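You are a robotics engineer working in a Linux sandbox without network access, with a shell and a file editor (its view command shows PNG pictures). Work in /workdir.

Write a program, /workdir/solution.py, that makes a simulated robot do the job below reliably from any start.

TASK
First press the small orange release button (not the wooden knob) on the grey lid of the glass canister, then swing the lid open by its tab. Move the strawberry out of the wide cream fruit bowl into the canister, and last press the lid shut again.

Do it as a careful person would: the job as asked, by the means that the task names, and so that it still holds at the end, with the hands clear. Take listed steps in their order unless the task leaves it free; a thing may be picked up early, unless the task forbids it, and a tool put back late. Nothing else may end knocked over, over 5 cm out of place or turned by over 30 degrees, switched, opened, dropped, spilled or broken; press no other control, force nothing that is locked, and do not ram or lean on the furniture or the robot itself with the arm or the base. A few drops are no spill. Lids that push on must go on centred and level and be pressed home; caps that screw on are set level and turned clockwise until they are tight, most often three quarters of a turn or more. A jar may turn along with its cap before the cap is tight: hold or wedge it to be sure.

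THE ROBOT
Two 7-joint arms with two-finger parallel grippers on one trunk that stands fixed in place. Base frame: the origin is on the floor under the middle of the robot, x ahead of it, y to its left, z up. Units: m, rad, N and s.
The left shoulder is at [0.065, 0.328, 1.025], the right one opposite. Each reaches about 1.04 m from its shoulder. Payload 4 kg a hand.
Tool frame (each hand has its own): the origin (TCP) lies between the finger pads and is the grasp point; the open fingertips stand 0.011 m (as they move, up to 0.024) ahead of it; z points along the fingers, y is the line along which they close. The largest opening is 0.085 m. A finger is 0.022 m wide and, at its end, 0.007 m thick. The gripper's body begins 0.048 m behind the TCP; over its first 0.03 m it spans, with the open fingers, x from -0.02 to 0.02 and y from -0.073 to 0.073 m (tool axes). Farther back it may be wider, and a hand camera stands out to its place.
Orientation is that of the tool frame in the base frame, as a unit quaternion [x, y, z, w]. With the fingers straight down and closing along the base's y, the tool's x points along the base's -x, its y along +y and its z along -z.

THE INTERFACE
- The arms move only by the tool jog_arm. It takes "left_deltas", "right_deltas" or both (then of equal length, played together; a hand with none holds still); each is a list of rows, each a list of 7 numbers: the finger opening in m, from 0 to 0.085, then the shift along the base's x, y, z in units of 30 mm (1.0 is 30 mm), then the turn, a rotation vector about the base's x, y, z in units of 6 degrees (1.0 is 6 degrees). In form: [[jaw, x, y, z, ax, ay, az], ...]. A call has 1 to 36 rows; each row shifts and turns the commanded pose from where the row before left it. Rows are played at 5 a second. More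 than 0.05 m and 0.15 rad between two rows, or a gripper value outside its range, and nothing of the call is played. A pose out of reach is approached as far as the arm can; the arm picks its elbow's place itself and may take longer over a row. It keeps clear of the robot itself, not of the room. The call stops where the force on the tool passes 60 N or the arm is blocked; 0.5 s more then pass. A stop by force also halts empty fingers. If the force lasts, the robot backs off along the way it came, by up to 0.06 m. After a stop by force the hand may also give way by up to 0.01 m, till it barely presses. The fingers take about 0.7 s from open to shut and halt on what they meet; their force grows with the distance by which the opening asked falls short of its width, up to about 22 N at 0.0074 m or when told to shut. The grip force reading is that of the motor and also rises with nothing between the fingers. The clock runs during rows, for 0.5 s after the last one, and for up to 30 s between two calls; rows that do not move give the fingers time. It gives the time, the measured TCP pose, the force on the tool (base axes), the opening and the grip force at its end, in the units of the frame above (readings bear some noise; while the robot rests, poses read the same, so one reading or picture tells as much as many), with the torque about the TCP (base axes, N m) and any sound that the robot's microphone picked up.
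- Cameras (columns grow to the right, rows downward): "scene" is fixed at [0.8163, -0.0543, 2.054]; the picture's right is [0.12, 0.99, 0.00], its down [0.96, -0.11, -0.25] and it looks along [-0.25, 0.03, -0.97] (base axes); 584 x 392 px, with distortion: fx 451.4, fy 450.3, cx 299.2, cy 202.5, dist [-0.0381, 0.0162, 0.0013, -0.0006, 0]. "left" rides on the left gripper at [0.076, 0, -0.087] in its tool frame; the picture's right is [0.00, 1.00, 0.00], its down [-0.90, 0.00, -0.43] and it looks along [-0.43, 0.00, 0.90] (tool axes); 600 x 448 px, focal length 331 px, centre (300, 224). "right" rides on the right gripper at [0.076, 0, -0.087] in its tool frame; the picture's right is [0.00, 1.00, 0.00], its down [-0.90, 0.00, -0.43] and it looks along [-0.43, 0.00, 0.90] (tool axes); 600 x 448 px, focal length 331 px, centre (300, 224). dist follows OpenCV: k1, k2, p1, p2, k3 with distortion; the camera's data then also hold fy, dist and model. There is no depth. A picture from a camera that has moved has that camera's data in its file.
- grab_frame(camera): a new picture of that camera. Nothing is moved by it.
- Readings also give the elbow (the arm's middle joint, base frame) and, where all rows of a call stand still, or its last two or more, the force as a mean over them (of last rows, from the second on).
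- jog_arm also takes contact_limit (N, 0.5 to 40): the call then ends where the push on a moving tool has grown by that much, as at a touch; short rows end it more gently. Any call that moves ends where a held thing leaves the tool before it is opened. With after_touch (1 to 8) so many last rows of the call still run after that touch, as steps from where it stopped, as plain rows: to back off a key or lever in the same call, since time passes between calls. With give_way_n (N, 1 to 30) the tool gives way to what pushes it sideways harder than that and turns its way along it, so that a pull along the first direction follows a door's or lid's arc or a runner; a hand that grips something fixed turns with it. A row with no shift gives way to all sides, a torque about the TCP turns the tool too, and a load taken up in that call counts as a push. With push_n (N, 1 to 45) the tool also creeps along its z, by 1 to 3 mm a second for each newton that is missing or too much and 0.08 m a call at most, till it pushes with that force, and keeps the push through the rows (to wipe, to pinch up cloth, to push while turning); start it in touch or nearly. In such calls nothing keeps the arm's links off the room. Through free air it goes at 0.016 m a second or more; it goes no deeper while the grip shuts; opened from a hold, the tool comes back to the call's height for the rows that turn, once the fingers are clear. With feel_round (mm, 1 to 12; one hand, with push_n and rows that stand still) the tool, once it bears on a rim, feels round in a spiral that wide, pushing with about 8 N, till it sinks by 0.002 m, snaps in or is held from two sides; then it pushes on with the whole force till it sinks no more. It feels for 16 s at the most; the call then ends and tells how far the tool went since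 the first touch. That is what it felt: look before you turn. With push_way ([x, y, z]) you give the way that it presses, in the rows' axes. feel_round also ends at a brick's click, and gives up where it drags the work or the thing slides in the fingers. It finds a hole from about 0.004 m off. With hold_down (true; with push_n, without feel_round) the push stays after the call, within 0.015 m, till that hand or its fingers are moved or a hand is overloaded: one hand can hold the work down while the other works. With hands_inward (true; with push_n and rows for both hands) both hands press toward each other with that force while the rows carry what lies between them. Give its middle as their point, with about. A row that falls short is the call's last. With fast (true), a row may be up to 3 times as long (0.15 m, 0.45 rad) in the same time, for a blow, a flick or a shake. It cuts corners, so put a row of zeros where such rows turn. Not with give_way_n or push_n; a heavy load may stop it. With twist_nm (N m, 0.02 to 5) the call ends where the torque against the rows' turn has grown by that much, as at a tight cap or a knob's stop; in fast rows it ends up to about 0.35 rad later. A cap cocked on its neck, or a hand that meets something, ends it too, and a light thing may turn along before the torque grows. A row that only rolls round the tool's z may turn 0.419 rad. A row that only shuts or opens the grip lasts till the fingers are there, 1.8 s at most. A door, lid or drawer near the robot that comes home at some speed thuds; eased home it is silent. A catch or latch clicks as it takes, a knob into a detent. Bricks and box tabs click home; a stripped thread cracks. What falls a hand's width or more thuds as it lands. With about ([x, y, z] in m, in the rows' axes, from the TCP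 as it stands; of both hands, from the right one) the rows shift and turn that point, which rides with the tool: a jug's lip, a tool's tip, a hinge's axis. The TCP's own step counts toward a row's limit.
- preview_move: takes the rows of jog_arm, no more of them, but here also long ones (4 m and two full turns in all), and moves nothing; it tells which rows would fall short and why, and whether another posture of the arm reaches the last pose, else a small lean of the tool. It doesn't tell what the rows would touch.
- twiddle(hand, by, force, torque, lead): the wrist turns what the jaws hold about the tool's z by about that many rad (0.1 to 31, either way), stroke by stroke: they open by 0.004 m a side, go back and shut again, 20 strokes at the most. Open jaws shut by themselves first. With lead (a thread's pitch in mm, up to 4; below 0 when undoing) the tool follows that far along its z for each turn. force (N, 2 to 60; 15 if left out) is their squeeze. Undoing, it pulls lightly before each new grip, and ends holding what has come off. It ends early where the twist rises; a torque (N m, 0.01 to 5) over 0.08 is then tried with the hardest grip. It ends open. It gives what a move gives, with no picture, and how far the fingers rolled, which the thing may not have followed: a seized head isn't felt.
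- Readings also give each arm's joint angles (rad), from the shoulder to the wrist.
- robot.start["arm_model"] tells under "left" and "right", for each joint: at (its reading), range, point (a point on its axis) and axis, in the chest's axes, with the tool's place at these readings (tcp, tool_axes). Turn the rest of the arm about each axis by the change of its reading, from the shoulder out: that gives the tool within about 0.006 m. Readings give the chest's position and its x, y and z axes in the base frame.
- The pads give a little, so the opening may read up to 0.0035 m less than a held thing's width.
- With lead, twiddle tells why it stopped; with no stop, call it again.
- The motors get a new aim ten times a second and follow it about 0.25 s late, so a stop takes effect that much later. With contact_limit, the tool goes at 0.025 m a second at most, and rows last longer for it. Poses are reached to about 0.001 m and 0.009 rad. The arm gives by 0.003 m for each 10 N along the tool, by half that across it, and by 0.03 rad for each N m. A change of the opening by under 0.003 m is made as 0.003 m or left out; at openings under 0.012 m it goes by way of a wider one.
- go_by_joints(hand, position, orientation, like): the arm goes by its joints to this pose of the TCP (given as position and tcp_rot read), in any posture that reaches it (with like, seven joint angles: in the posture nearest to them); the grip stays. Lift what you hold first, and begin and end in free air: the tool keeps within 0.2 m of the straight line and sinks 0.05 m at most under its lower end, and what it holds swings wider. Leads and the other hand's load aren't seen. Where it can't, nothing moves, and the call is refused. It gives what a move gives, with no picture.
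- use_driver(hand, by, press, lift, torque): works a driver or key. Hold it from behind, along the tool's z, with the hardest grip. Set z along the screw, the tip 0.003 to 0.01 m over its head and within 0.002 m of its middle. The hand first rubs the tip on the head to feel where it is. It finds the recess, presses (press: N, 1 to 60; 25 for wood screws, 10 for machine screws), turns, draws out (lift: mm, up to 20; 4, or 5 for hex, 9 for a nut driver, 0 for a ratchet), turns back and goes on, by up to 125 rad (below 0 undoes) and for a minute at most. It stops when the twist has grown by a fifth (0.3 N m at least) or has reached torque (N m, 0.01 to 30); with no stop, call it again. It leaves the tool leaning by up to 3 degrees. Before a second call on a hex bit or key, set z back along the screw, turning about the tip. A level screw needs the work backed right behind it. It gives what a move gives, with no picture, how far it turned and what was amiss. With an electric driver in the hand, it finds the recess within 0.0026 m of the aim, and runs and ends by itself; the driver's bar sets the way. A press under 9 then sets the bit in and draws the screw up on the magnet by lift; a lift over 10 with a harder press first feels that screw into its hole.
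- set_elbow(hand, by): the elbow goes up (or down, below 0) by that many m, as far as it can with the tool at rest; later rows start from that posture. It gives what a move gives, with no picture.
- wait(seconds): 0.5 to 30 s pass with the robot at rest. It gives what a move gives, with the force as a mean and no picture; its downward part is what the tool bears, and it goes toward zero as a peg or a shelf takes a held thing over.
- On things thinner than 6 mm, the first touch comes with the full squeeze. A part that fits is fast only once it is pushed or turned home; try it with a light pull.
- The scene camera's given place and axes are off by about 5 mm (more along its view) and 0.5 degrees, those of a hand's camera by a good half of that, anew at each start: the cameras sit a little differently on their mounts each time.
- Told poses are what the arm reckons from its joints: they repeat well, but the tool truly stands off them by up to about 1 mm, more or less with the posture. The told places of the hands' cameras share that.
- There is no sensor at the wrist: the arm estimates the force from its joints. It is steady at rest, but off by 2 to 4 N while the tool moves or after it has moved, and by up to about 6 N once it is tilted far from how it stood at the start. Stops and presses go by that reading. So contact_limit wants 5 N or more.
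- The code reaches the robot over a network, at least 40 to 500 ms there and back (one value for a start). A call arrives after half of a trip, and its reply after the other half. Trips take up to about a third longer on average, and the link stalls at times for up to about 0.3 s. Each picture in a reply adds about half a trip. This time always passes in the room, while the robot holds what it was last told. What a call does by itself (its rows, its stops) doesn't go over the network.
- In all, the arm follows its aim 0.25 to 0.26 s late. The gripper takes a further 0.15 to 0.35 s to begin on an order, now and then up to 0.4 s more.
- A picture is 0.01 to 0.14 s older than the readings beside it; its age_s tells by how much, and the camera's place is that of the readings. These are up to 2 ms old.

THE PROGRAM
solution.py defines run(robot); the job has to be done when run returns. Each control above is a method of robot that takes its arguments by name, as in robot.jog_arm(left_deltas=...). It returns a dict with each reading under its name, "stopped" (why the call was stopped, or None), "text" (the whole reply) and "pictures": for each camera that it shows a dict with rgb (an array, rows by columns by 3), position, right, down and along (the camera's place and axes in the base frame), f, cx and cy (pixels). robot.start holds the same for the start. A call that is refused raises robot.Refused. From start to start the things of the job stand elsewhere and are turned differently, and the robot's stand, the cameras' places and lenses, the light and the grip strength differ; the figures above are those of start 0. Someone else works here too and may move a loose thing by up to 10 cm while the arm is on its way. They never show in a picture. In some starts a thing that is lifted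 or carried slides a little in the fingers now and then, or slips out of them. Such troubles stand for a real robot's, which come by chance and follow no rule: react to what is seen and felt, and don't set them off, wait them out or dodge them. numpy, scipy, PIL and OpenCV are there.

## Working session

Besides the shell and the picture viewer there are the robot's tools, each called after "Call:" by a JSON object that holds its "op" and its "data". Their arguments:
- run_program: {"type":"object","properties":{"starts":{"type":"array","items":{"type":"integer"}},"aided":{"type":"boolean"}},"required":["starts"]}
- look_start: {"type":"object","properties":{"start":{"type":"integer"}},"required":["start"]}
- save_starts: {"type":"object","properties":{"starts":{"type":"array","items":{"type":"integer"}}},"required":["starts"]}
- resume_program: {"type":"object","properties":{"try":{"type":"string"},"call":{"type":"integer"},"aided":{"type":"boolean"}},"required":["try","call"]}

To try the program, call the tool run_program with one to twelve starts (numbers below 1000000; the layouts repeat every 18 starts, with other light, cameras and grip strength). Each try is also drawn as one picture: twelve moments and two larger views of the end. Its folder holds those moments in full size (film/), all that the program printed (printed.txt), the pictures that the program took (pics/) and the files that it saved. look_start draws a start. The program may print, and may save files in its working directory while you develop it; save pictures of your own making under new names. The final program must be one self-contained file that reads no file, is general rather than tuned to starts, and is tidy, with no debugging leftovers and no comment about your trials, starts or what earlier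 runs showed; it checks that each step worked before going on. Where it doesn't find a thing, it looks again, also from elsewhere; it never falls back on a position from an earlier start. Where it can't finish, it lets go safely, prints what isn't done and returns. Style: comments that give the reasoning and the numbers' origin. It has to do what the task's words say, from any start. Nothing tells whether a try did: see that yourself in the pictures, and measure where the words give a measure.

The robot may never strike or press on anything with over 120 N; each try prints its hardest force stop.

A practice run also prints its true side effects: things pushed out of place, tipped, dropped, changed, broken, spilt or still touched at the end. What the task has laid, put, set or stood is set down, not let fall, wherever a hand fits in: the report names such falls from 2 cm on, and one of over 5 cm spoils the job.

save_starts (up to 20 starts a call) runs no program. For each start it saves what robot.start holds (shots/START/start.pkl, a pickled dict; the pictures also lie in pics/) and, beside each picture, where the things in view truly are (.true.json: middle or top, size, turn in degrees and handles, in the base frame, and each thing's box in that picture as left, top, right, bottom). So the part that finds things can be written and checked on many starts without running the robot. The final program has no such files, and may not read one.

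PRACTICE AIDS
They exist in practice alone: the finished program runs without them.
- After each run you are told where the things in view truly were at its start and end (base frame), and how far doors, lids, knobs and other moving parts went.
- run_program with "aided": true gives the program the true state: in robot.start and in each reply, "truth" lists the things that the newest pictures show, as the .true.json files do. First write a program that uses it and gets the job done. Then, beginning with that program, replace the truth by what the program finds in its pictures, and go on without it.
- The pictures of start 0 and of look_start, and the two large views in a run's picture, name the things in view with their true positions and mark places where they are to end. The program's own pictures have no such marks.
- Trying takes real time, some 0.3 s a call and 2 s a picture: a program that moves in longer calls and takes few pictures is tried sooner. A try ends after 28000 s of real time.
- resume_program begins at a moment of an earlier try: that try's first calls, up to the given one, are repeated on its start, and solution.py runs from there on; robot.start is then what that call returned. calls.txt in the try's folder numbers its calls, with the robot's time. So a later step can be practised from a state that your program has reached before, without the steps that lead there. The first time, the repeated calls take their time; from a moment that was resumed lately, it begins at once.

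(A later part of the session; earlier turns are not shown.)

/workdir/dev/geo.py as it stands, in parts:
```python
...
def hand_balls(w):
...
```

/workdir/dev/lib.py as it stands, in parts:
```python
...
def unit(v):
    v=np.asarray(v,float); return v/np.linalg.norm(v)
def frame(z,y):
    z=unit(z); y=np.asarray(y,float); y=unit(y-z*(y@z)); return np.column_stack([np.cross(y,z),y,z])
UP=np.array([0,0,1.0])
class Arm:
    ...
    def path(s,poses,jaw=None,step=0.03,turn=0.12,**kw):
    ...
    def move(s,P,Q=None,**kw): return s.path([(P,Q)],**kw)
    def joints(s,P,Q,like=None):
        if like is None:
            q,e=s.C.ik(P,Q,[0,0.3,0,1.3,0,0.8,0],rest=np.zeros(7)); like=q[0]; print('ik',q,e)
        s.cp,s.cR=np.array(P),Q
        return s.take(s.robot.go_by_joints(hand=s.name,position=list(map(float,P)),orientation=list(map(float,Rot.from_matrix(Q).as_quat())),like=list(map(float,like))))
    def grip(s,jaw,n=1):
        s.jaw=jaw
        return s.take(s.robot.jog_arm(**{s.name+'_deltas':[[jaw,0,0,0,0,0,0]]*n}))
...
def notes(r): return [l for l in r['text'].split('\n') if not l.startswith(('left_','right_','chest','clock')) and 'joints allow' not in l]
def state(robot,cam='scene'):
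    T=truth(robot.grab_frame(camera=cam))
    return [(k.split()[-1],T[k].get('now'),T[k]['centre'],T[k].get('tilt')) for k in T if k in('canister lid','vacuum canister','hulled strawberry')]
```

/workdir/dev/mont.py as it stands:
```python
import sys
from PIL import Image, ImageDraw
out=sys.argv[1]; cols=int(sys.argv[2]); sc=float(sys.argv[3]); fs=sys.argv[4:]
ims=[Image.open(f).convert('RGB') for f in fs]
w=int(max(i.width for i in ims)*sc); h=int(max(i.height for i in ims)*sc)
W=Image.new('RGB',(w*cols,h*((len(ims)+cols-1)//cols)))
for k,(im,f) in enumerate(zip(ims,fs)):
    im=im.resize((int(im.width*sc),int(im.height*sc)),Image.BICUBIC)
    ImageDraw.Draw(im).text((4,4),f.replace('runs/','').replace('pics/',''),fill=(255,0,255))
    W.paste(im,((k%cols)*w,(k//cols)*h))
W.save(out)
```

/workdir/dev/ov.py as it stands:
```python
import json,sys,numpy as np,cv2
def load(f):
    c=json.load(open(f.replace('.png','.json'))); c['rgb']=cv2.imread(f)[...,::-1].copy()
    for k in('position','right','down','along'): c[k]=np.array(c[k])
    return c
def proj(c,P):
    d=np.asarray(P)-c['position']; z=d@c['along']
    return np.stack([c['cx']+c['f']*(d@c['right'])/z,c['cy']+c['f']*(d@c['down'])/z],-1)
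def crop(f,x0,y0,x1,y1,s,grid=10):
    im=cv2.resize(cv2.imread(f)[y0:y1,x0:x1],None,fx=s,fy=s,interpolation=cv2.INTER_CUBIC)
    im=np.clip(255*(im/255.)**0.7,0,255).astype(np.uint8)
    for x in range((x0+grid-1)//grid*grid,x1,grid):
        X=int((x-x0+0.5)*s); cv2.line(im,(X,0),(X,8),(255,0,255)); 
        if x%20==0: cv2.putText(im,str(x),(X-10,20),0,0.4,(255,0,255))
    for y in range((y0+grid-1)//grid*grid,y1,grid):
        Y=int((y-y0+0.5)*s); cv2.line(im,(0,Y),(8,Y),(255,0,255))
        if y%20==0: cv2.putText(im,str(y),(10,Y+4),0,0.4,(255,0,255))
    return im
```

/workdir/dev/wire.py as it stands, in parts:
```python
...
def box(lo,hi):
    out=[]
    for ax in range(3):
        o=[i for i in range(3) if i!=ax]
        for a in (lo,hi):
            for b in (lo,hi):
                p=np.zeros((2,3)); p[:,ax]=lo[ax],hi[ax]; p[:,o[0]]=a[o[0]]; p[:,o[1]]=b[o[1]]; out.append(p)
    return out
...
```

```bash
cd /workdir; tail -3 runs/005_start0/calls.txt
cat > dev/e4.py <<'E'
def run(robot):
    c=np.array([0.675,0.0925,1.055]); a=np.radians(-77.5); u=np.array([np.cos(a),np.sin(a),0]); v=np.cross(UP,u); pv=c-0.067*u-0.002*UP
    L=Arm(robot,'left'); A=Arm(robot,'right')
    def st(tag,pic=True):
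        r=A.r
        print(tag,'p',A.p,'cmd',A.cp,'F',A.F,'w',A.w,notes(r),state(robot) if pic else '')
    L.move(L.cp+UP*0.015-L.R[:,2]*0.03); L.move(L.cp+[-0.1,0.12,0.03])
    z=unit([0.35,-0.9,-0.1]); L.joints(np.array([0.53,0.30,1.13]),frame(z,np.cross(z,UP)))
    A.jaw=0.014
    G=np.array([0.6836,0.0136,1.0555]); Q=frame(v,np.cross(v,u))
    def arc(als): A.path([(pv+M@(G-pv),M@Q) for M in Rot.from_rotvec(-v*np.radians(als)[:,None]).as_matrix()])
    arc(np.arange(12,31,3.)); st('30'); A.grip(0.04,3); st('open at 30'); A.grip(0.014,3)
    arc(np.arange(30,61,3.)); st('60'); A.grip(0.04,3); st('open at 60'); A.grip(0.014,3)
    arc(np.arange(60,81,4.)); st('80'); A.grip(0.04,3); st('open at 80'); A.grip(0.014,3)
    arc(np.arange(80,97,4.)); st('96')
    arc(np.arange(97,101,1.)); st('100'); robot.grab_frame(camera='left')
    A.grip(0.035); st('rel')
    A.move(A.cp-v*0.07); st('out'); robot.grab_frame(camera='right')
    A.grip(0.085)
    A.move(A.cp+u*0.12)
    for th,dist in ((50,0.10),(35,0.10)):
        d=unit([0.8,0.6,0]); th=np.radians(th); z=d*np.sin(th)-UP*np.cos(th)
        A.joints(c+u*0.02-z*dist-d*0.04,frame(z,np.cross(z,UP))); robot.grab_frame(camera='right')
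    robot.grab_frame(camera='left')
    st('end')
E
cat dev/lib.py dev/kin.py dev/start.py dev/e4.py > solution.py
```

```text
81 103.3 s grab_frame
82 103.7 s grab_frame
83 104.1 s grab_frame
```

Call:
{"op": "resume_program", "data": {"try": "005_start0", "call": 83, "aided": true}}

```text
start 0: the program ran to its end; ended at 154 s after 36 calls; force stops 0; side effects: none; picture: runs/006_start0/film.png
truly, at the start (base frame, m): canister vent button middle [0.712, 0.076, 1.067], slid to -0.0 (shut 0.0, open 0.003); canister lid middle [0.675, 0.092, 1.055], turned to -0.0 degrees (shut 0.0, open 100.0); hulled strawberry middle [0.893, -0.045, 0.936], turned -135.0 degrees; vacuum canister middle [0.675, 0.093, 0.979], turned 12.0 degrees; canister pump middle [0.671, 0.108, 1.115], slid to -0.0 (shut 0.0, open 0.028)
truly, at the end (base frame, m): canister vent button middle [0.687, 0.192, 1.141], slid to -0.0 (shut 0.0, open 0.003); canister lid middle [0.658, 0.17, 1.119], turned to 99.4 degrees (shut 0.0, open 100.0); hulled strawberry middle [0.893, -0.045, 0.936], turned -135.0 degrees; vacuum canister middle [0.675, 0.093, 0.979], turned 13.0 degrees; canister pump middle [0.645, 0.225, 1.094], slid to -0.0 (shut 0.0, open 0.028); stoneware fruit bowl middle [0.936, -0.087, 0.948], turned -135.0 degrees
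truly, parts that move: canister vent button slides from 0 (shut) to 3 (open) mm: -0 at the start, -0 to -0 on the way, -0 at the end; canister lid turns from 0 (shut) to 100 (open) degrees: -0 at the start, -0 to 99.4 on the way, 99.4 at the end; canister pump slides from 0 (shut) to 28 (open) mm: -0 at the start, -0 to -0 on the way, -0 at the end
1, 1.088], None), ('strawberry', None, [0.893, -0.045, 0.936], 0), ('canister', None, [0.675, 0.093, 0.979], 0)]
open at 30 p [0.6794 0.0345 1.1283] cmd [0.6791 0.0339 1.1281] F [-0.7  2.1  1.9] w 0.04 [] [('lid', 24.4, [0.674, 0.099, 1.082], None), ('strawberry', None, [0.893, -0.045, 0.936], 0), ('canister', None, [0.675, 0.093, 0.979], 0)]
60 p [0.6679 0.0877 1.181 ] cmd [0.6673 0.0869 1.1806] F [0.6 0.5 0.7] w 0.0141 [] [('lid', 59.5, [0.668, 0.126, 1.112], None), ('strawberry', None, [0.893, -0.045, 0.936], 0), ('canister', None, [0.675, 0.093, 0.979], 0)]
open at 60 p [0.6678 0.0877 1.1807] cmd [0.6673 0.0869 1.1806] F [0.4 0.7 0.6] w 0.04 [] [('lid', 59.5, [0.668, 0.126, 1.112], None), ('strawberry', None, [0.893, -0.045, 0.936], 0), ('canister', None, [0.675, 0.093, 0.979], 0)]
80 p [0.6576 0.1346 1.1975] cmd [0.657  0.1337 1.1971] F [0.3 1.4 3.2] w 0.0141 [] [('lid', 79.5, [0.663, 0.147, 1.12], None), ('strawberry', None, [0.893, -0.045, 0.936], 0), ('canister', None, [0.675, 0.093, 0.979], 0)]
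open at 80 p [0.6574 0.1347 1.1971] cmd [0.657  0.1337 1.1971] F [0.2 1.6 2.9] w 0.04 [] [('lid', 79.5, [0.663, 0.147, 1.12], None), ('strawberry', None, [0.893, -0.045, 0.936], 0), ('canister', None, [0.675, 0.093, 0.979], 0)]
96 p [0.6487 0.1738 1.1989] cmd [0.6482 0.1733 1.1978] F [-1.2  1.9  2.2] w 0.0141 [] [('lid', 95.5, [0.659, 0.165, 1.12], None), ('strawberry', None, [0.893, -0.045, 0.936], 0), ('canister', None, [0.675, 0.093, 0.979], 0)]
100 p [0.6465 0.1836 1.1961] cmd [0.646  0.1832 1.1962] F [0.1 2.5 3.4] w 0.0141 [] [('lid', 99.4, [0.658, 0.17, 1.119], None), ('strawberry', None, [0.893, -0.045, 0.936], 0), ('canister', None, [0.675, 0.093, 0.979], 0)]
rel p [0.6466 0.1834 1.1963] cmd [0.646  0.1832 1.1962] F [0.2 2.5 3.4] w 0.0352 [] [('lid', 99.4, [0.658, 0.17, 1.119], None), ('strawberry', None, [0.893, -0.045, 0.936], 0), ('canister', None, [0.675, 0.093, 0.979], 0)]
out p [0.5783 0.1681 1.1967] cmd [0.5777 0.168  1.1962] F [2.1 2.5 2.7] w 0.0352 [] [('lid', 99.4, [0.658, 0.17, 1.119], None), ('strawberry', None, [0.893, -0.045, 0.936], 0), ('canister', None, [0.675, 0.093, 0.979], 0)]
ik [[ 0.5051  0.227  -0.0093  1.7238 -0.2995  0.3365  0.3685]] [0.]
ik [[ 0.5338  0.3688 -0.0013  1.2872 -0.0802  0.8792  0.1403]] [0.]
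end p [0.6016 0.0159 1.137 ] cmd [0.6014 0.0146 1.1369] F [0.7 2.1 0.7] w 0.0851 [] [('lid', 99.4, [0.658, 0.17, 1.119], None), ('strawberry', None, [0.893, -0.045, 0.936], 0), ('canister', None, [0.675, 0.093, 0.979], 0)]
```

```bash
cd /workdir; ls runs/006_start0/pics | grep png | grep -v scene| tr '\n' ' '; python3 dev/mont.py dev/z.png 3 1.0 $(ls runs/006_start0/pics/*{left,right}.png) $(ls runs/006_start0/pics/*scene.png | tail -1)
```

```text
101_left.png 126_left.png 131_right.png 136_right.png 138_right.png 139_left.png 
```

View /workdir/dev/z.png

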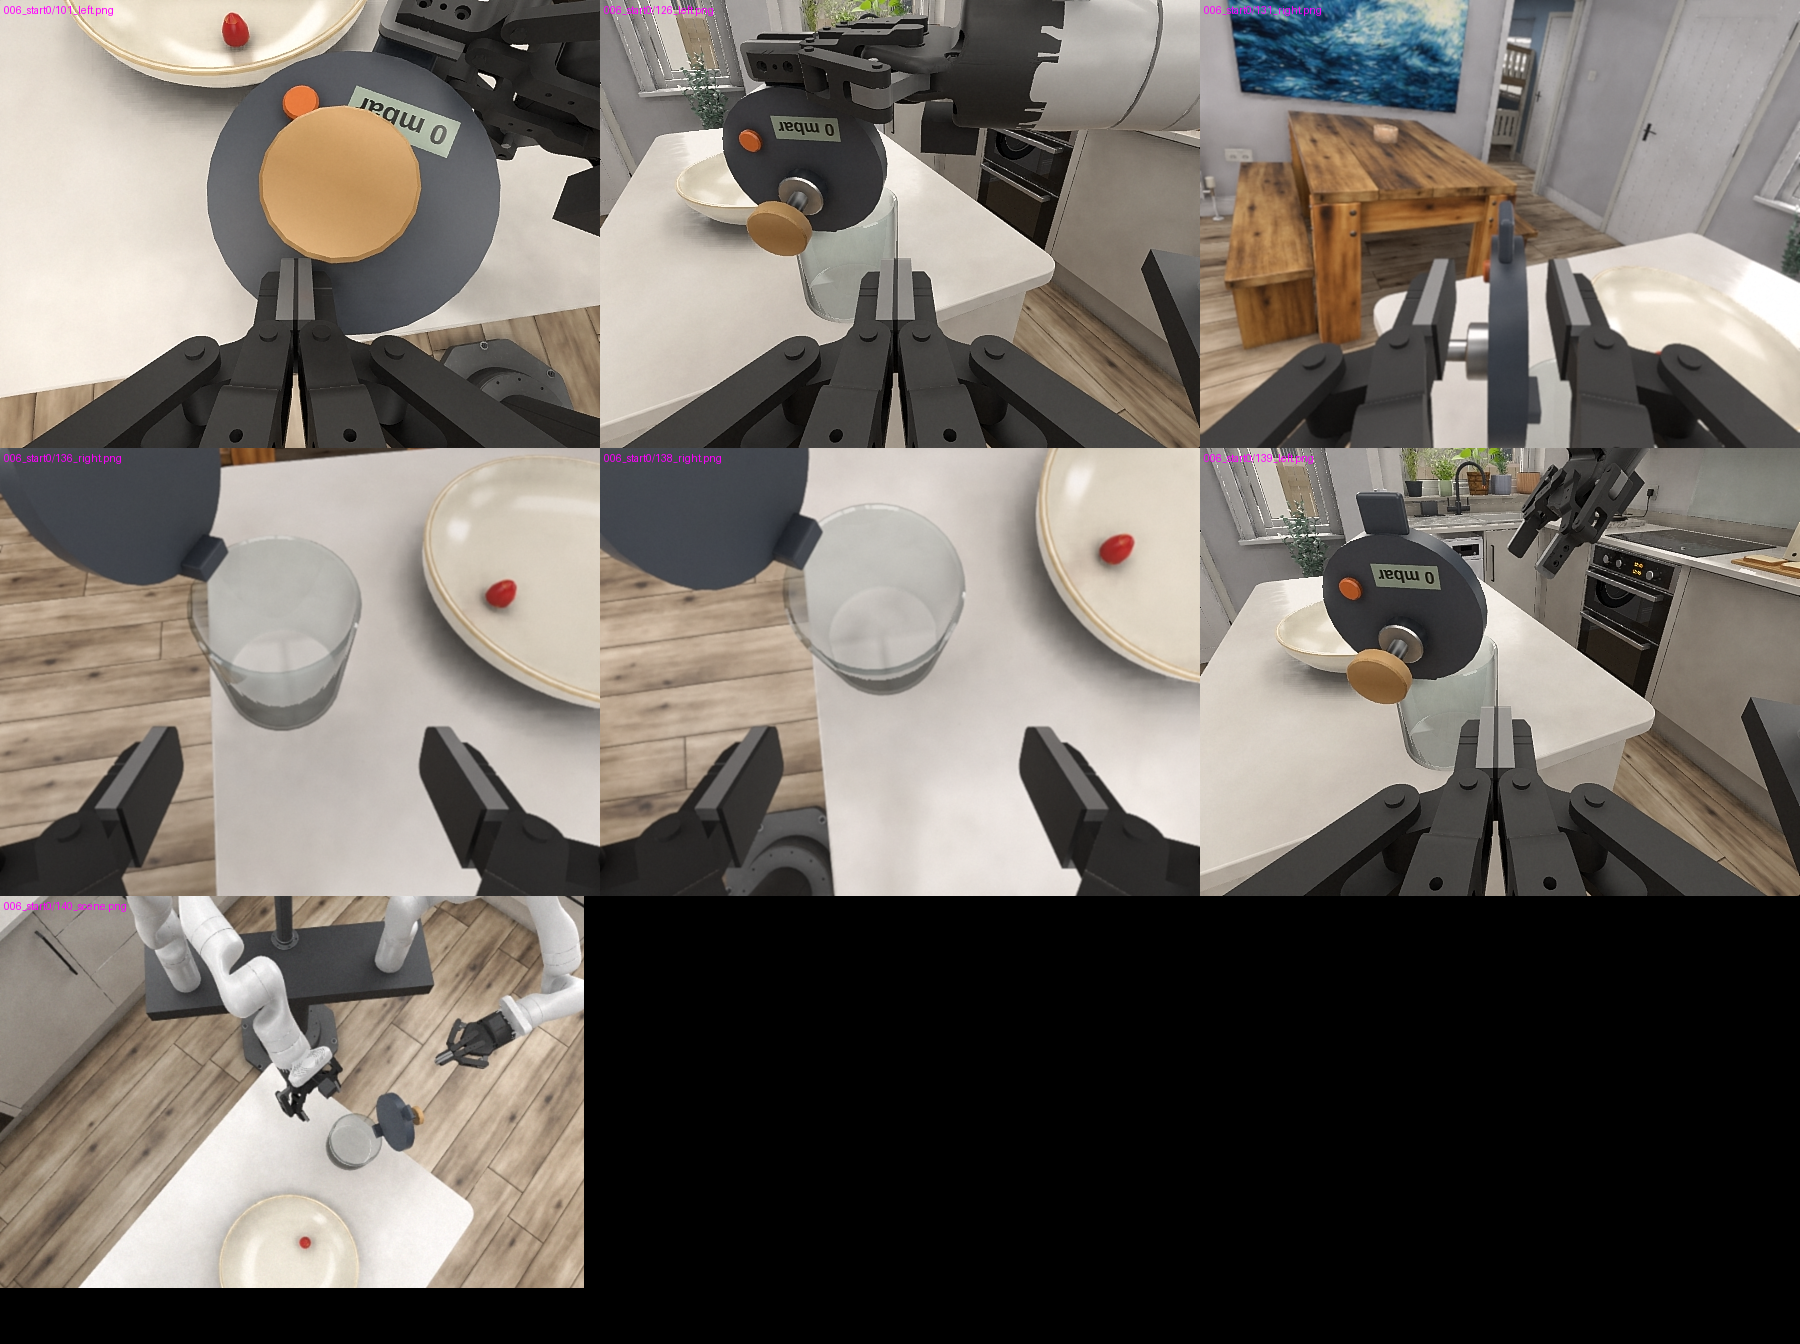

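```bash
cd /workdir; cat dev/lib.py dev/kin.py dev/geo.py > dev/t.py; cat >> dev/t.py <<'E'
import sys; sys.path.insert(0,'dev')
from ov import *
from wire import box
def hand(f,p,R,w,roi,s):
    im=crop(f,*roi,s); cam=load(f); B,_=hand_balls(w); P=p+B[:,:3]@R.T
    for q,r in zip(P,B[:,3]):
        z=(q-cam['position'])@cam['along']; c=(proj(cam,q)-roi[:2])*s
        if r>0.01: cv2.circle(im,tuple(np.round(c).astype(int)),int(r*cam['f']/z*s),(0,255,0),1,cv2.LINE_AA)
    for m in box((-0.075,-0.018,-0.125),(-0.04,0.018,-0.085)):
        c=(proj(cam,p+m@R.T)-roi[:2])*s; cv2.polylines(im,[np.round(c).astype(np.int32)],False,(0,0,255),1,cv2.LINE_AA)
    return im
a=np.radians(-77.5); u=np.array([np.cos(a),np.sin(a),0]); v=np.cross(UP,u); Q=frame(v,np.cross(v,u))
M=lambda al:Rot.from_rotvec(-v*np.radians(al)).as_matrix()
i1=hand('runs/006_start0/pics/126_left.png',np.array([0.6465,0.1836,1.1961]),M(100)@Q,0.014,(120,0,600,200),3)
i2=hand('runs/004_start0/pics/059_left.png',np.array([0.6835,0.0134,1.0555]),Q,0.014,(240,50,560,230),4.5)
cv2.imwrite('dev/z.png',np.vstack([i1,i2]))
E
python3 dev/t.py
```

```text
(no output)
```

View /workdir/dev/z.png

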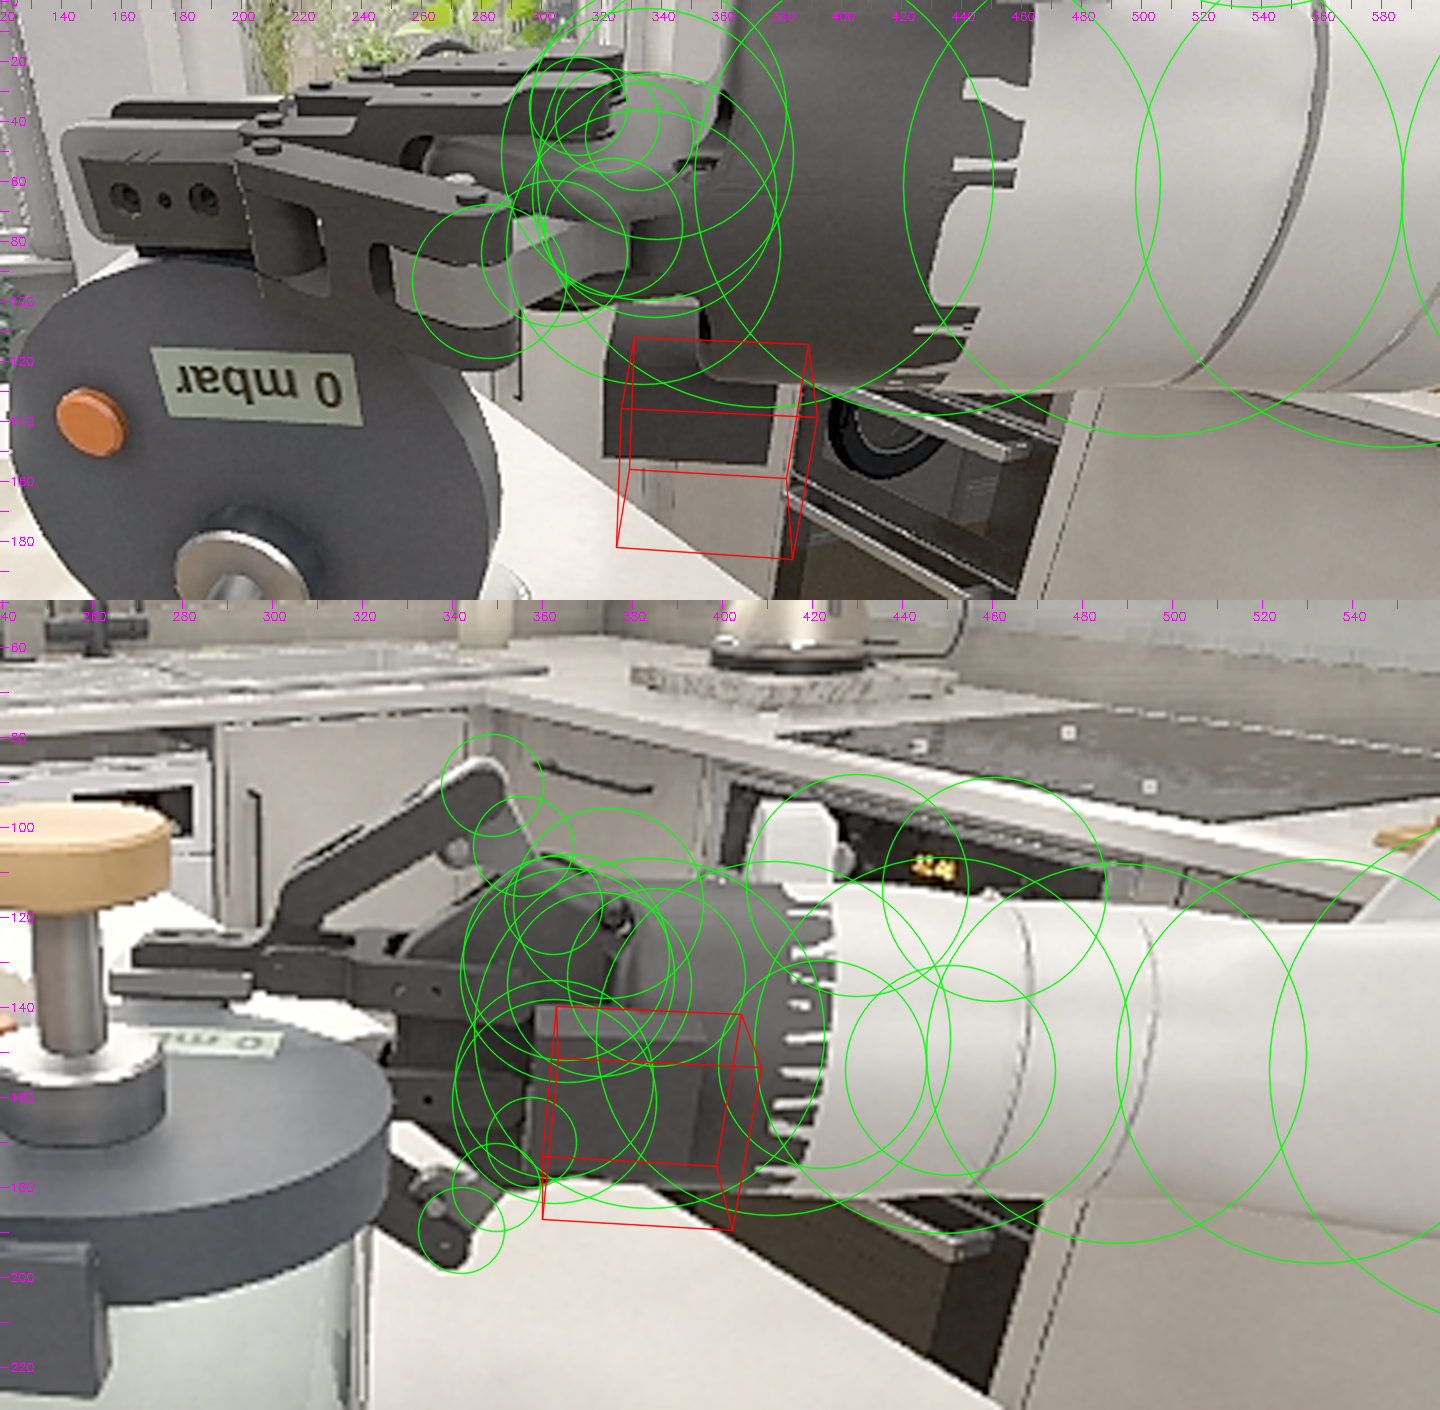

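```bash
cd /workdir; tail -1 runs/006_start0/calls.txt
cat > dev/e5.py <<'E'
def run(robot):
    c=np.array([0.675,0.0925,1.055]); a=np.radians(-77.5); u=np.array([np.cos(a),np.sin(a),0]); v=np.cross(UP,u); pv=c-0.067*u-0.002*UP
    L=Arm(robot,'left'); A=Arm(robot,'right')
    def st(tag,pic=True):
        r=A.r
        print(tag,'p',A.p,'F',A.F,'w',A.w,'gf',r['right_finger_force'],notes(r),state(robot,'right') if pic else '')
    b=np.array([0.893,-0.045,0.936])
    d=unit([0.833,0.285,0]); th=np.radians(45); z=d*np.sin(th)-UP*np.cos(th); Q=frame(z,np.cross(z,UP))
    A.move(A.cp+[0,-0.12,0.02])
    P=b-z*0.016
    A.joints(P-z*0.12,Q); A.grip(0.05); st('pre')
    A.move(P-z*0.04); st('near')
    A.move(P,step=0.01,contact_limit=6); st('at')
    for w in (0.036,0.033,0.030,0.027):
        A.grip(w,2); st(f'w {w}')
    A.move(A.cp+UP*0.03,step=0.01); st('lift')
    A.move(A.cp+UP*0.1-d*0.08); st('lift2')
E
cat dev/lib.py dev/kin.py dev/start.py dev/e5.py > solution.py
```

```text
119 153.8 s grab_frame
```

Call:
{"op": "resume_program", "data": {"try": "006_start0", "call": 119, "aided": true}}

```text
start 0: the program ran to its end; ended at 178 s after 20 calls; force stops 0; side effects: none; picture: runs/007_start0/film.png
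truly, at the start (base frame, m): canister vent button middle [0.712, 0.076, 1.067], slid to -0.0 (shut 0.0, open 0.003); canister lid middle [0.675, 0.092, 1.055], turned to -0.0 degrees (shut 0.0, open 100.0); hulled strawberry middle [0.893, -0.045, 0.936], turned -135.0 degrees; vacuum canister middle [0.675, 0.093, 0.979], turned 12.0 degrees; canister pump middle [0.671, 0.108, 1.115], slid to -0.0 (shut 0.0, open 0.028)
truly, at the end (base frame, m): canister vent button middle [0.687, 0.192, 1.141], slid to -0.0 (shut 0.0, open 0.003); canister lid middle [0.658, 0.17, 1.119], turned to 99.4 degrees (shut 0.0, open 100.0); hulled strawberry middle [0.893, -0.044, 0.936], turned -135.0 degrees; vacuum canister middle [0.675, 0.093, 0.979], turned 13.0 degrees; canister pump middle [0.645, 0.225, 1.094], slid to -0.0 (shut 0.0, open 0.028); stoneware fruit bowl middle [0.936, -0.087, 0.948], turned -135.0 degrees
truly, parts that move: canister vent button slides from 0 (shut) to 3 (open) mm: -0 at the start, -0 to -0 on the way, -0 at the end; canister lid turns from 0 (shut) to 100 (open) degrees: -0 at the start, -0 to 99.4 on the way, 99.4 at the end; canister pump slides from 0 (shut) to 28 (open) mm: -0 at the start, -0 to -0 on the way, -0 at the end
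ik [[ 0.323   0.6874 -0.0083  1.2037  0.008   0.4653 -0.0034]] [0.]
pre p [ 0.8021 -0.0752  1.032 ] F [0.6 1.3 1.7] w 0.0504 gf 0.1 [] [('lid', 99.4, [0.658, 0.17, 1.119], None), ('strawberry', None, [0.893, -0.045, 0.936], 0), ('canister', None, [0.675, 0.093, 0.979], 0)]
near p [ 0.855  -0.0572  0.9756] F [0.2 2.4 1.1] w 0.0504 gf 0.0 [] [('lid', 99.4, [0.658, 0.17, 1.119], None), ('strawberry', None, [0.893, -0.045, 0.936], 0), ('canister', None, [0.675, 0.093, 0.979], 0)]
STOPPED stopped in row 5 (right hand): the force on the tool changed by as much as was asked; the commanded pose now lies on the row's line, as far along as the tool got
at p [ 0.8722 -0.052   0.9589] F [1.2 2.5 3.6] w 0.0504 gf 0.1 ["stopped in row 5 (right hand): the force on the tool changed by as much as was asked; the commanded pose now lies on the row's line, as far along as the tool got"] [('lid', 99.4, [0.658, 0.17, 1.119], None), ('strawberry', None, [0.893, -0.044, 0.936], 0), ('canister', None, [0.675, 0.093, 0.979], 0)]
w 0.036 p [ 0.8714 -0.0524  0.9587] F [0.8 0.5 4.5] w 0.0365 gf 0.1 [] [('lid', 99.4, [0.658, 0.17, 1.119], None), ('strawberry', None, [0.893, -0.044, 0.936], 0), ('canister', None, [0.675, 0.093, 0.979], 0)]
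w 0.033 p [ 0.8714 -0.0526  0.959 ] F [1.1 3.2 4.1] w 0.0333 gf 0.0 [] [('lid', 99.4, [0.658, 0.17, 1.119], None), ('strawberry', None, [0.893, -0.044, 0.936], 0), ('canister', None, [0.675, 0.093, 0.979], 0)]
w 0.03 p [ 0.8715 -0.0529  0.9585] F [-1.2  3.   4.2] w 0.0304 gf 0.1 [] [('lid', 99.4, [0.658, 0.17, 1.119], None), ('strawberry', None, [0.893, -0.044, 0.936], 0), ('canister', None, [0.675, 0.093, 0.979], 0)]
w 0.027 p [ 0.8714 -0.0524  0.9587] F [0.6 1.5 5.1] w 0.0272 gf 0.1 [] [('lid', 99.4, [0.658, 0.17, 1.119], None), ('strawberry', None, [0.893, -0.044, 0.936], 0), ('canister', None, [0.675, 0.093, 0.979], 0)]
lift p [ 0.8719 -0.0522  0.9878] F [0.  1.8 1.4] w 0.0272 gf 0.0 [] [('lid', 99.4, [0.658, 0.17, 1.119], None), ('strawberry', None, [0.893, -0.044, 0.936], 0), ('canister', None, [0.675, 0.093, 0.979], 0)]
lift2 p [ 0.7966 -0.0782  1.0877] F [2.  1.2 3.1] w 0.0272 gf 0.1 [] [('lid', 99.4, [0.658, 0.17, 1.119], None), ('strawberry', None, [0.893, -0.044, 0.936], 0), ('canister', None, [0.675, 0.093, 0.979], 0)]
```

```bash
cd /workdir; python3 dev/mont.py dev/z.png 2 1.3 $(ls runs/007_start0/pics/*right.png | sed -n '1p;2p;3p;7p'); cat runs/007_start0/calls.txt | tail -20 | tr '\n' ';'
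```

```text
120 155.7 s jog_arm;121 158.2 s go_by_joints;122 159.6 s jog_arm;123 159.9 s grab_frame;124 162.2 s jog_arm;125 162.5 s grab_frame;126 164.9 s jog_arm;127 165.1 s grab_frame;128 167.2 s jog_arm;129 167.4 s grab_frame;130 169.3 s jog_arm;131 169.5 s grab_frame;132 170.9 s jog_arm;133 171.2 s grab_frame;134 173.0 s jog_arm;135 173.3 s grab_frame;136 175.0 s jog_arm;137 175.3 s grab_frame;138 177.4 s jog_arm;139 177.6 s grab_frame;
```

View /workdir/dev/z.png

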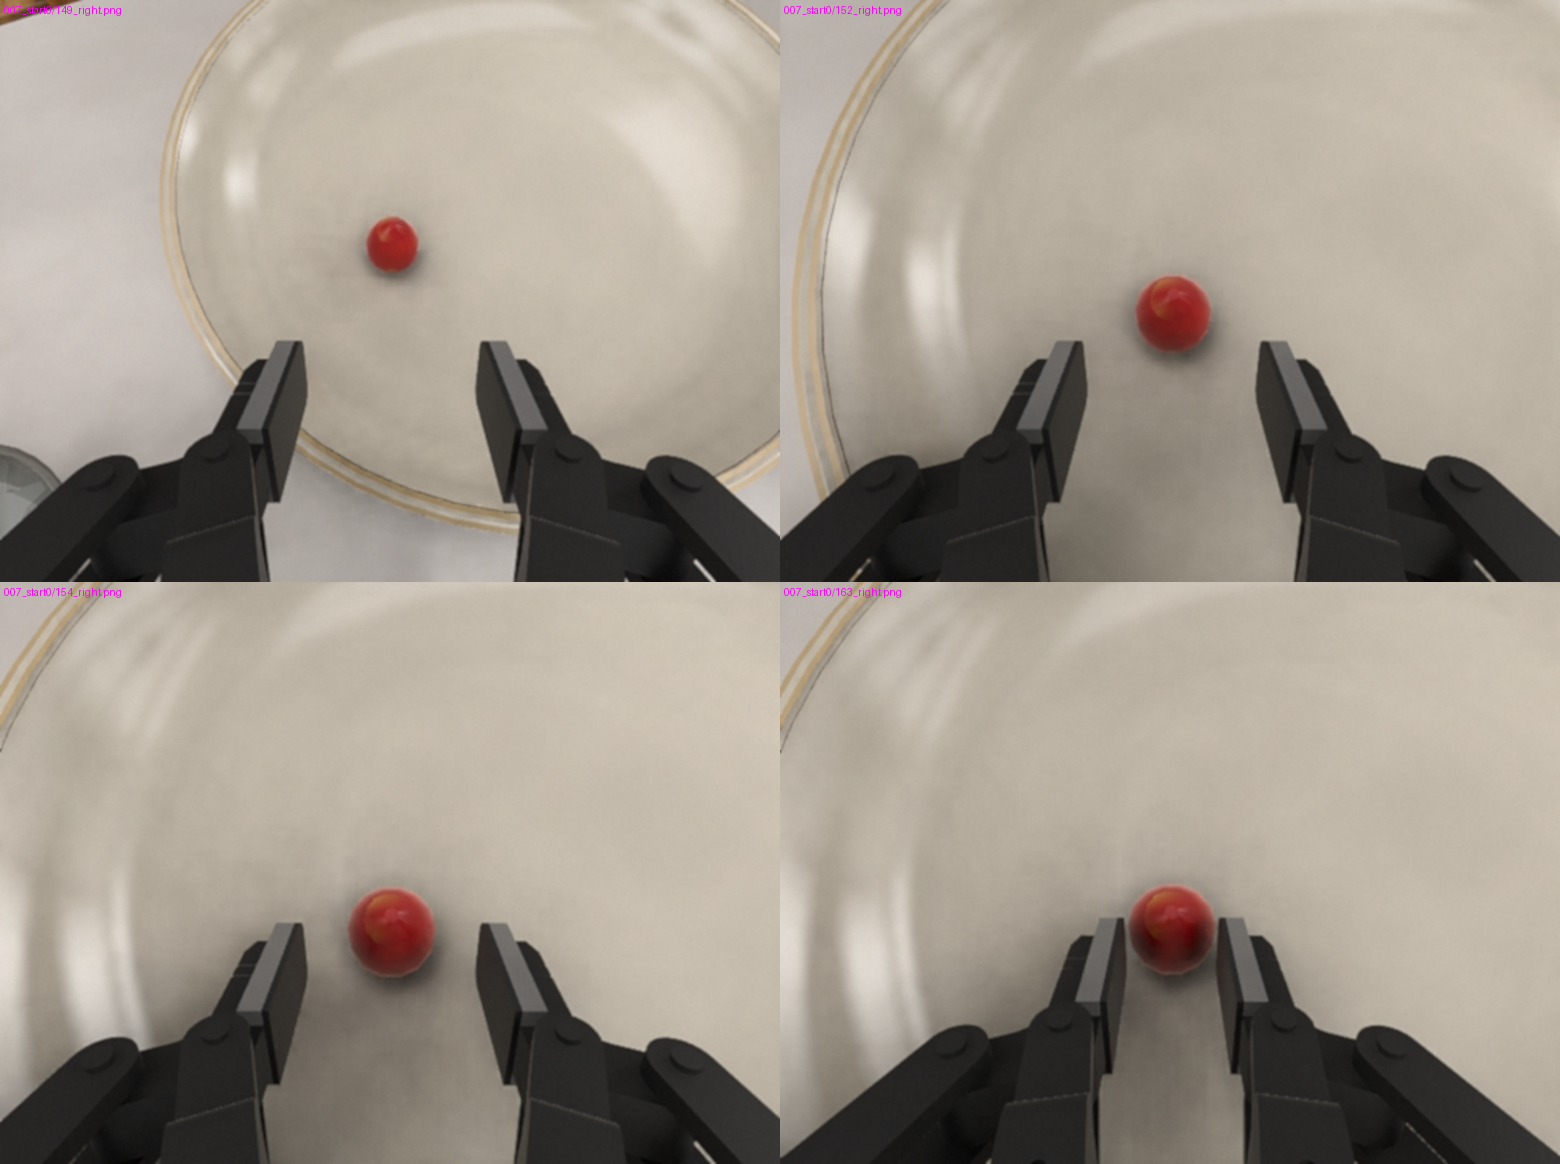

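```bash
cd /workdir; 
cat > dev/e5.py <<'E'
def run(robot):
    c=np.array([0.675,0.0925,1.055]); a=np.radians(-77.5); u=np.array([np.cos(a),np.sin(a),0]); v=np.cross(UP,u); pv=c-0.067*u-0.002*UP
    L=Arm(robot,'left'); A=Arm(robot,'right')
    def st(tag,pic=True):
        r=A.r
        print(tag,'p',A.p,A.p-A.cp,'F',A.F,'w',A.w,'gf',r['right_finger_force'],'q4',A.q[3],[n[:60] for n in notes(r)],state(robot,'right')[1:2] if pic else '')
    b=np.array([0.893,-0.045,0.936]); bc=np.array([0.936,-0.087,0])
    d=unit([0.833,0.285,0]); th=np.radians(30); z=d*np.sin(th)-UP*np.cos(th); Q=frame(z,np.cross(z,UP))
    A.grip(0)
    for r in (0.165,0.154,0.145,0.135,0.12,0.105,0.09,0.075):
        e=np.array([-0.011,0,0.024]); X=bc-unit([1,0.1,0])*r
        A.move(X+UP*1.0-Q@e,Q); A.move(X+UP*0.915-Q@e,step=0.003,contact_limit=5)
        t=A.p+A.R@e; print('probe',np.linalg.norm((t-bc)[:2]).round(4),t[2].round(4),A.F)
        A.move(A.cp*[1,1,0]+UP*1.02)
    A.grip(0.045)
    th=np.radians(34); z=d*np.sin(th)-UP*np.cos(th); Q=frame(z,np.cross(z,UP))
    P=b-Q@[-0.003,0,0.019]
    A.move(P-z*0.03,Q); st('near')
    A.move(P,step=0.005,contact_limit=6); st('at')
    for w in (0.036,0.033,0.030,0.027):
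        A.grip(w,2); st(f'w {w}',w<0.031)
    A.move(A.cp-z*0.03,step=0.01); st('lift')
    A.move(A.cp+UP*0.1-d*0.08); st('lift2')
E
cat dev/lib.py dev/kin.py dev/start.py dev/e5.py > solution.py
```

```text
(no output)
```

Call:
{"op": "resume_program", "data": {"try": "007_start0", "call": 123, "aided": true}}

```text
start 0: the program ran to its end; ended at 234 s after 40 calls; force stops 0; side effects: berry is still touched; picture: runs/008_start0/film.png
truly, at the start (base frame, m): canister vent button middle [0.712, 0.076, 1.067], slid to -0.0 (shut 0.0, open 0.003); canister lid middle [0.675, 0.092, 1.055], turned to -0.0 degrees (shut 0.0, open 100.0); hulled strawberry middle [0.893, -0.045, 0.936], turned -135.0 degrees; vacuum canister middle [0.675, 0.093, 0.979], turned 12.0 degrees; canister pump middle [0.671, 0.108, 1.115], slid to -0.0 (shut 0.0, open 0.028)
truly, at the end (base frame, m): canister vent button middle [0.687, 0.192, 1.141], slid to -0.0 (shut 0.0, open 0.003); canister lid middle [0.658, 0.17, 1.119], turned to 99.4 degrees (shut 0.0, open 100.0); hulled strawberry middle [0.802, -0.077, 1.061], turned -135.0 degrees; vacuum canister middle [0.675, 0.093, 0.979], turned 13.0 degrees; canister pump middle [0.645, 0.225, 1.094], slid to -0.0 (shut 0.0, open 0.028); stoneware fruit bowl middle [0.935, -0.087, 0.948], turned -135.0 degrees
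truly, parts that move: canister vent button slides from 0 (shut) to 3 (open) mm: -0 at the start, -0 to -0 on the way, -0 at the end; canister lid turns from 0 (shut) to 100 (open) degrees: -0 at the start, -0 to 99.4 on the way, 99.4 at the end; canister pump slides from 0 (shut) to 28 (open) mm: -0 at the start, -0 to -0 on the way, -0 at the end
n the row's line, as far along as the tool got
probe 0.1656 0.9736 [-0.3  1.9  2.8]
STOPPED stopped in row 10 (right hand): the force on the tool changed by as much as was asked; the commanded pose now lies on the row's line, as far along as the tool got
probe 0.1535 0.9803 [0.1 1.2 2.6]
STOPPED stopped in row 11 (right hand): the force on the tool changed by as much as was asked; the commanded pose now lies on the row's line, as far along as the tool got
probe 0.144 0.9744 [0.7 1.8 3. ]
STOPPED stopped in row 16 (right hand): the force on the tool changed by as much as was asked; the commanded pose now lies on the row's line, as far along as the tool got
probe 0.1351 0.9588 [1.9 1.8 3.1]
STOPPED stopped in row 23 (right hand): the force on the tool changed by as much as was asked; the commanded pose now lies on the row's line, as far along as the tool got
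probe 0.1209 0.9433 [-1.4  1.3  3. ]
STOPPED stopped in row 29 (right hand): the force on the tool changed by as much as was asked; the commanded pose now lies on the row's line, as far along as the tool got
probe 0.1039 0.9281 [0.5 1.5 1.7]
probe 0.0906 0.9197 [-0.4 -0.1  5.7]
STOPPED stopped in row 17 (right hand): the force on the tool changed by as much as was asked; the commanded pose now lies on the row's line, as far along as the tool got
probe 0.0758 0.9573 [0.6 2.3 1.6]
near p [ 0.8689 -0.0537  0.9806] [-0.0005 -0.0006  0.0023] F [0.2 1.9 3.2] w 0.0445 gf 0.1 q4 0.497 [] [('strawberry', None, [0.893, -0.045, 0.936], 0)]
at p [ 0.8849 -0.0481  0.9531] [-0.0004 -0.0005 -0.0003] F [-0.7  1.1  1.3] w 0.0445 gf 0.1 q4 0.379 [] [('strawberry', None, [0.893, -0.045, 0.936], 0)]
w 0.036 p [ 0.8849 -0.0481  0.9534] [-0.0004 -0.0005 -0.    ] F [-0.6  1.   1.2] w 0.0365 gf 0.1 q4 0.379 [] 
w 0.033 p [ 0.8849 -0.0481  0.9534] [-0.0004 -0.0005 -0.    ] F [-0.6  1.1  1.2] w 0.0336 gf 0.1 q4 0.379 [] 
w 0.03 p [ 0.8849 -0.0481  0.9534] [-0.0004 -0.0005 -0.    ] F [-0.6  1.2  1.3] w 0.0304 gf 0.0 q4 0.379 [] [('strawberry', None, [0.893, -0.045, 0.936], 0)]
w 0.027 p [ 0.8849 -0.0481  0.9534] [-0.0004 -0.0005 -0.    ] F [-0.6  1.1  1.2] w 0.028 gf 1.2 q4 0.379 [] [('strawberry', None, [0.893, -0.045, 0.937], 0)]
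lift p [ 0.869  -0.0532  0.9785] [-0.0004 -0.0001  0.0002] F [0.8 0.8 1. ] w 0.028 gf 1.1 q4 0.497 [] [('strawberry', None, [0.877, -0.05, 0.961], 0)]
lift2 p [ 0.7934 -0.08    1.0771] [-0.0003 -0.001  -0.0012] F [0.3 1.2 2.1] w 0.028 gf 0.6 q4 0.808 [] [('strawberry', None, [0.802, -0.077, 1.062], 0)]
```

```bash
cd /workdir; grep -v STOPPED $(ls -d runs/* | tail -1)/printed.txt; tail -1 $(ls -d runs/* | tail -1)/calls.txt
```

```text
probe 0.1656 0.9736 [-0.3  1.9  2.8]
probe 0.1535 0.9803 [0.1 1.2 2.6]
probe 0.144 0.9744 [0.7 1.8 3. ]
probe 0.1351 0.9588 [1.9 1.8 3.1]
probe 0.1209 0.9433 [-1.4  1.3  3. ]
probe 0.1039 0.9281 [0.5 1.5 1.7]
probe 0.0906 0.9197 [-0.4 -0.1  5.7]
probe 0.0758 0.9573 [0.6 2.3 1.6]
near p [ 0.8689 -0.0537  0.9806] [-0.0005 -0.0006  0.0023] F [0.2 1.9 3.2] w 0.0445 gf 0.1 q4 0.497 [] [('strawberry', None, [0.893, -0.045, 0.936], 0)]
at p [ 0.8849 -0.0481  0.9531] [-0.0004 -0.0005 -0.0003] F [-0.7  1.1  1.3] w 0.0445 gf 0.1 q4 0.379 [] [('strawberry', None, [0.893, -0.045, 0.936], 0)]
w 0.036 p [ 0.8849 -0.0481  0.9534] [-0.0004 -0.0005 -0.    ] F [-0.6  1.   1.2] w 0.0365 gf 0.1 q4 0.379 [] 
w 0.033 p [ 0.8849 -0.0481  0.9534] [-0.0004 -0.0005 -0.    ] F [-0.6  1.1  1.2] w 0.0336 gf 0.1 q4 0.379 [] 
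w 0.03 p [ 0.8849 -0.0481  0.9534] [-0.0004 -0.0005 -0.    ] F [-0.6  1.2  1.3] w 0.0304 gf 0.0 q4 0.379 [] [('strawberry', None, [0.893, -0.045, 0.936], 0)]
w 0.027 p [ 0.8849 -0.0481  0.9534] [-0.0004 -0.0005 -0.    ] F [-0.6  1.1  1.2] w 0.028 gf 1.2 q4 0.379 [] [('strawberry', None, [0.893, -0.045, 0.937], 0)]
lift p [ 0.869  -0.0532  0.9785] [-0.0004 -0.0001  0.0002] F [0.8 0.8 1. ] w 0.028 gf 1.1 q4 0.497 [] [('strawberry', None, [0.877, -0.05, 0.961], 0)]
lift2 p [ 0.7934 -0.08    1.0771] [-0.0003 -0.001  -0.0012] F [0.3 1.2 2.1] w 0.028 gf 0.6 q4 0.808 [] [('strawberry', None, [0.802, -0.077, 1.062], 0)]
163 233.4 s grab_frame
```

```bash
cd /workdir; 
cat > dev/e6.py <<'E'
def run(robot):
    c=np.array([0.675,0.0925,1.055]); a=np.radians(-77.5); u=np.array([np.cos(a),np.sin(a),0]); v=np.cross(UP,u); pv=c-0.067*u-0.002*UP
    L=Arm(robot,'left'); A=Arm(robot,'right'); A.jaw=0.027
    def st(tag,pic=True):
        r=A.r
        print(tag,'p',A.p,A.p-A.cp,'F',A.F,'w',A.w,'gf',r['right_finger_force'],'q',A.q,[n[:60] for n in notes(r)],state(robot,'right')[1:] if pic else '')
    d=unit([0.83,0.56,0])
    def ori(t):
        th=np.radians(t); z=d*np.sin(th)-UP*np.cos(th); return frame(z,np.cross(z,unit(u+0.4*v)))
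    piv=np.array([0,0,-0.04])
    A.move(c+UP*0.04-d*0.01,ori(28)); st('above')
    Q=ori(20); A.move(c+UP*0.03+u*0.003-Q@piv,Q); st('in1')
    Q=ori(12); A.move(c+UP*0.0+u*0.003-Q@piv,Q,step=0.01,contact_limit=6); st('in2')
    A.move(A.cp-UP*0.03,step=0.003,contact_limit=6); st('in3'); print('rim point',A.p+A.R@piv-c)
    robot.grab_frame(camera='left')
    A.move(A.cp+UP*0.004)
    st('before')
    A.grip(0.033,3); st('rel')
    Q=ori(20); A.move(c+UP*0.03+u*0.003-Q@piv,Q); st('out1')
    A.move(c+UP*0.06-d*0.05,ori(32)); st('above')
E
cat dev/lib.py dev/kin.py dev/start.py dev/e6.py > solution.py
```

```text
(no output)
```

Call:
{"op": "resume_program", "data": {"try": "008_start0", "call": 163, "aided": true}}

```text
start 0: the program ran to its end; ended at 253 s after 17 calls; force stops 0; side effects: none; picture: runs/009_start0/film.png
truly, at the start (base frame, m): canister vent button middle [0.712, 0.076, 1.067], slid to -0.0 (shut 0.0, open 0.003); canister lid middle [0.675, 0.092, 1.055], turned to -0.0 degrees (shut 0.0, open 100.0); hulled strawberry middle [0.893, -0.045, 0.936], turned -135.0 degrees; vacuum canister middle [0.675, 0.093, 0.979], turned 12.0 degrees; canister pump middle [0.671, 0.108, 1.115], slid to -0.0 (shut 0.0, open 0.028)
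truly, at the end (base frame, m): canister vent button middle [0.688, 0.192, 1.141], slid to -0.0 (shut 0.0, open 0.003); canister lid middle [0.658, 0.17, 1.119], turned to 99.9 degrees (shut 0.0, open 100.0); hulled strawberry middle [0.687, 0.1, 0.936], turned 161.0 degrees; vacuum canister middle [0.675, 0.092, 0.979], turned 12.0 degrees; canister pump middle [0.647, 0.225, 1.093], slid to -0.0 (shut 0.0, open 0.028); stoneware fruit bowl middle [0.935, -0.087, 0.948], turned -135.0 degrees
truly, parts that move: canister vent button slides from 0 (shut) to 3 (open) mm: -0 at the start, -0 to -0 on the way, -0 at the end; canister lid turns from 0 (shut) to 100 (open) degrees: -0 at the start, -0 to 99.9 on the way, 99.9 at the end; canister pump slides from 0 (shut) to 28 (open) mm: -0 at the start, -0 to -0 on the way, -0 at the end
above p [0.6674 0.0859 1.0948] [ 0.0007 -0.001  -0.0002] F [0.3 1.7 2.5] w 0.028 gf 1.2 q [ 0.688  0.719  0.234  0.773 -0.188  1.173 -1.487] [] [('strawberry', None, [0.673, 0.093, 1.078], 43), ('canister', None, [0.675, 0.093, 0.979], 0)]
in1 p [0.687  0.0969 1.0478] [ 0.     -0.0003  0.0004] F [0.4 0.5 1.9] w 0.028 gf 0.2 q [ 0.635  0.962  0.229  0.379 -0.211  1.457 -1.525] [] [('strawberry', None, [0.691, 0.102, 1.029], 39), ('canister', None, [0.675, 0.093, 0.979], 0)]
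in2 p [0.6836 0.0946 1.0279] [0.0011 0.0004 0.012 ] F [-0.6  0.4  1.4] w 0.028 gf 0.9 q [ 0.602  1.129  0.258  0.038 -0.255  1.702 -1.564] ['right hand out of reach, approached as far as the arm can: r'] [('strawberry', None, [0.687, 0.099, 1.01], 37), ('canister', None, [0.675, 0.093, 0.979], 0)]
STOPPED stopped in row 6 (right hand): the force on the tool changed by as much as was asked; the commanded pose now lies on the row's line, as far along as the tool got
in3 p [0.6823 0.094  1.0203] [0. 0. 0.] F [1.5 0.5 2.2] w 0.028 gf 0.3 q [ 0.62   1.07   0.246  0.201 -0.232  1.606 -1.545] ['stopped in row 6 (right hand): the force on the tool changed'] [('strawberry', None, [0.686, 0.099, 1.002], 37), ('canister', None, [0.675, 0.092, 0.979], 0)]
rim point [-0.0016 -0.0045  0.0038]
before p [0.683  0.0948 1.0245] [0.0007 0.0008 0.0002] F [0.1 1.5 1.5] w 0.028 gf 1.1 q [ 0.616  1.082  0.246  0.162 -0.234  1.628 -1.55 ] [] [('strawberry', None, [0.686, 0.1, 1.006], 37), ('canister', None, [0.675, 0.092, 0.979], 0)]
rel p [0.6831 0.0947 1.0244] [0.0008 0.0007 0.0001] F [-0.1  1.5  2.5] w 0.0328 gf 0.0 q [ 0.614  1.084  0.246  0.157 -0.236  1.632 -1.55 ] [] [('strawberry', None, [0.687, 0.1, 0.936], 43), ('canister', None, [0.675, 0.092, 0.979], 0)]
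out1 p [0.6874 0.0977 1.048 ] [0.0004 0.0005 0.0006] F [-0.1  0.5  1. ] w 0.0328 gf 0.1 q [ 0.637  0.97   0.244  0.358 -0.225  1.471 -1.525] [] [('strawberry', None, [0.687, 0.1, 0.936], 43), ('canister', None, [0.675, 0.092, 0.979], 0)]
above p [0.6339 0.0646 1.1148] [ 0.0003  0.0001 -0.0002] F [0.2 2.9 1. ] w 0.0328 gf 0.1 q [ 0.733  0.545  0.253  1.059 -0.18   0.993 -1.47 ] [] [('strawberry', None, [0.687, 0.1, 0.936], 43), ('canister', None, [0.675, 0.092, 0.979], 0)]
```

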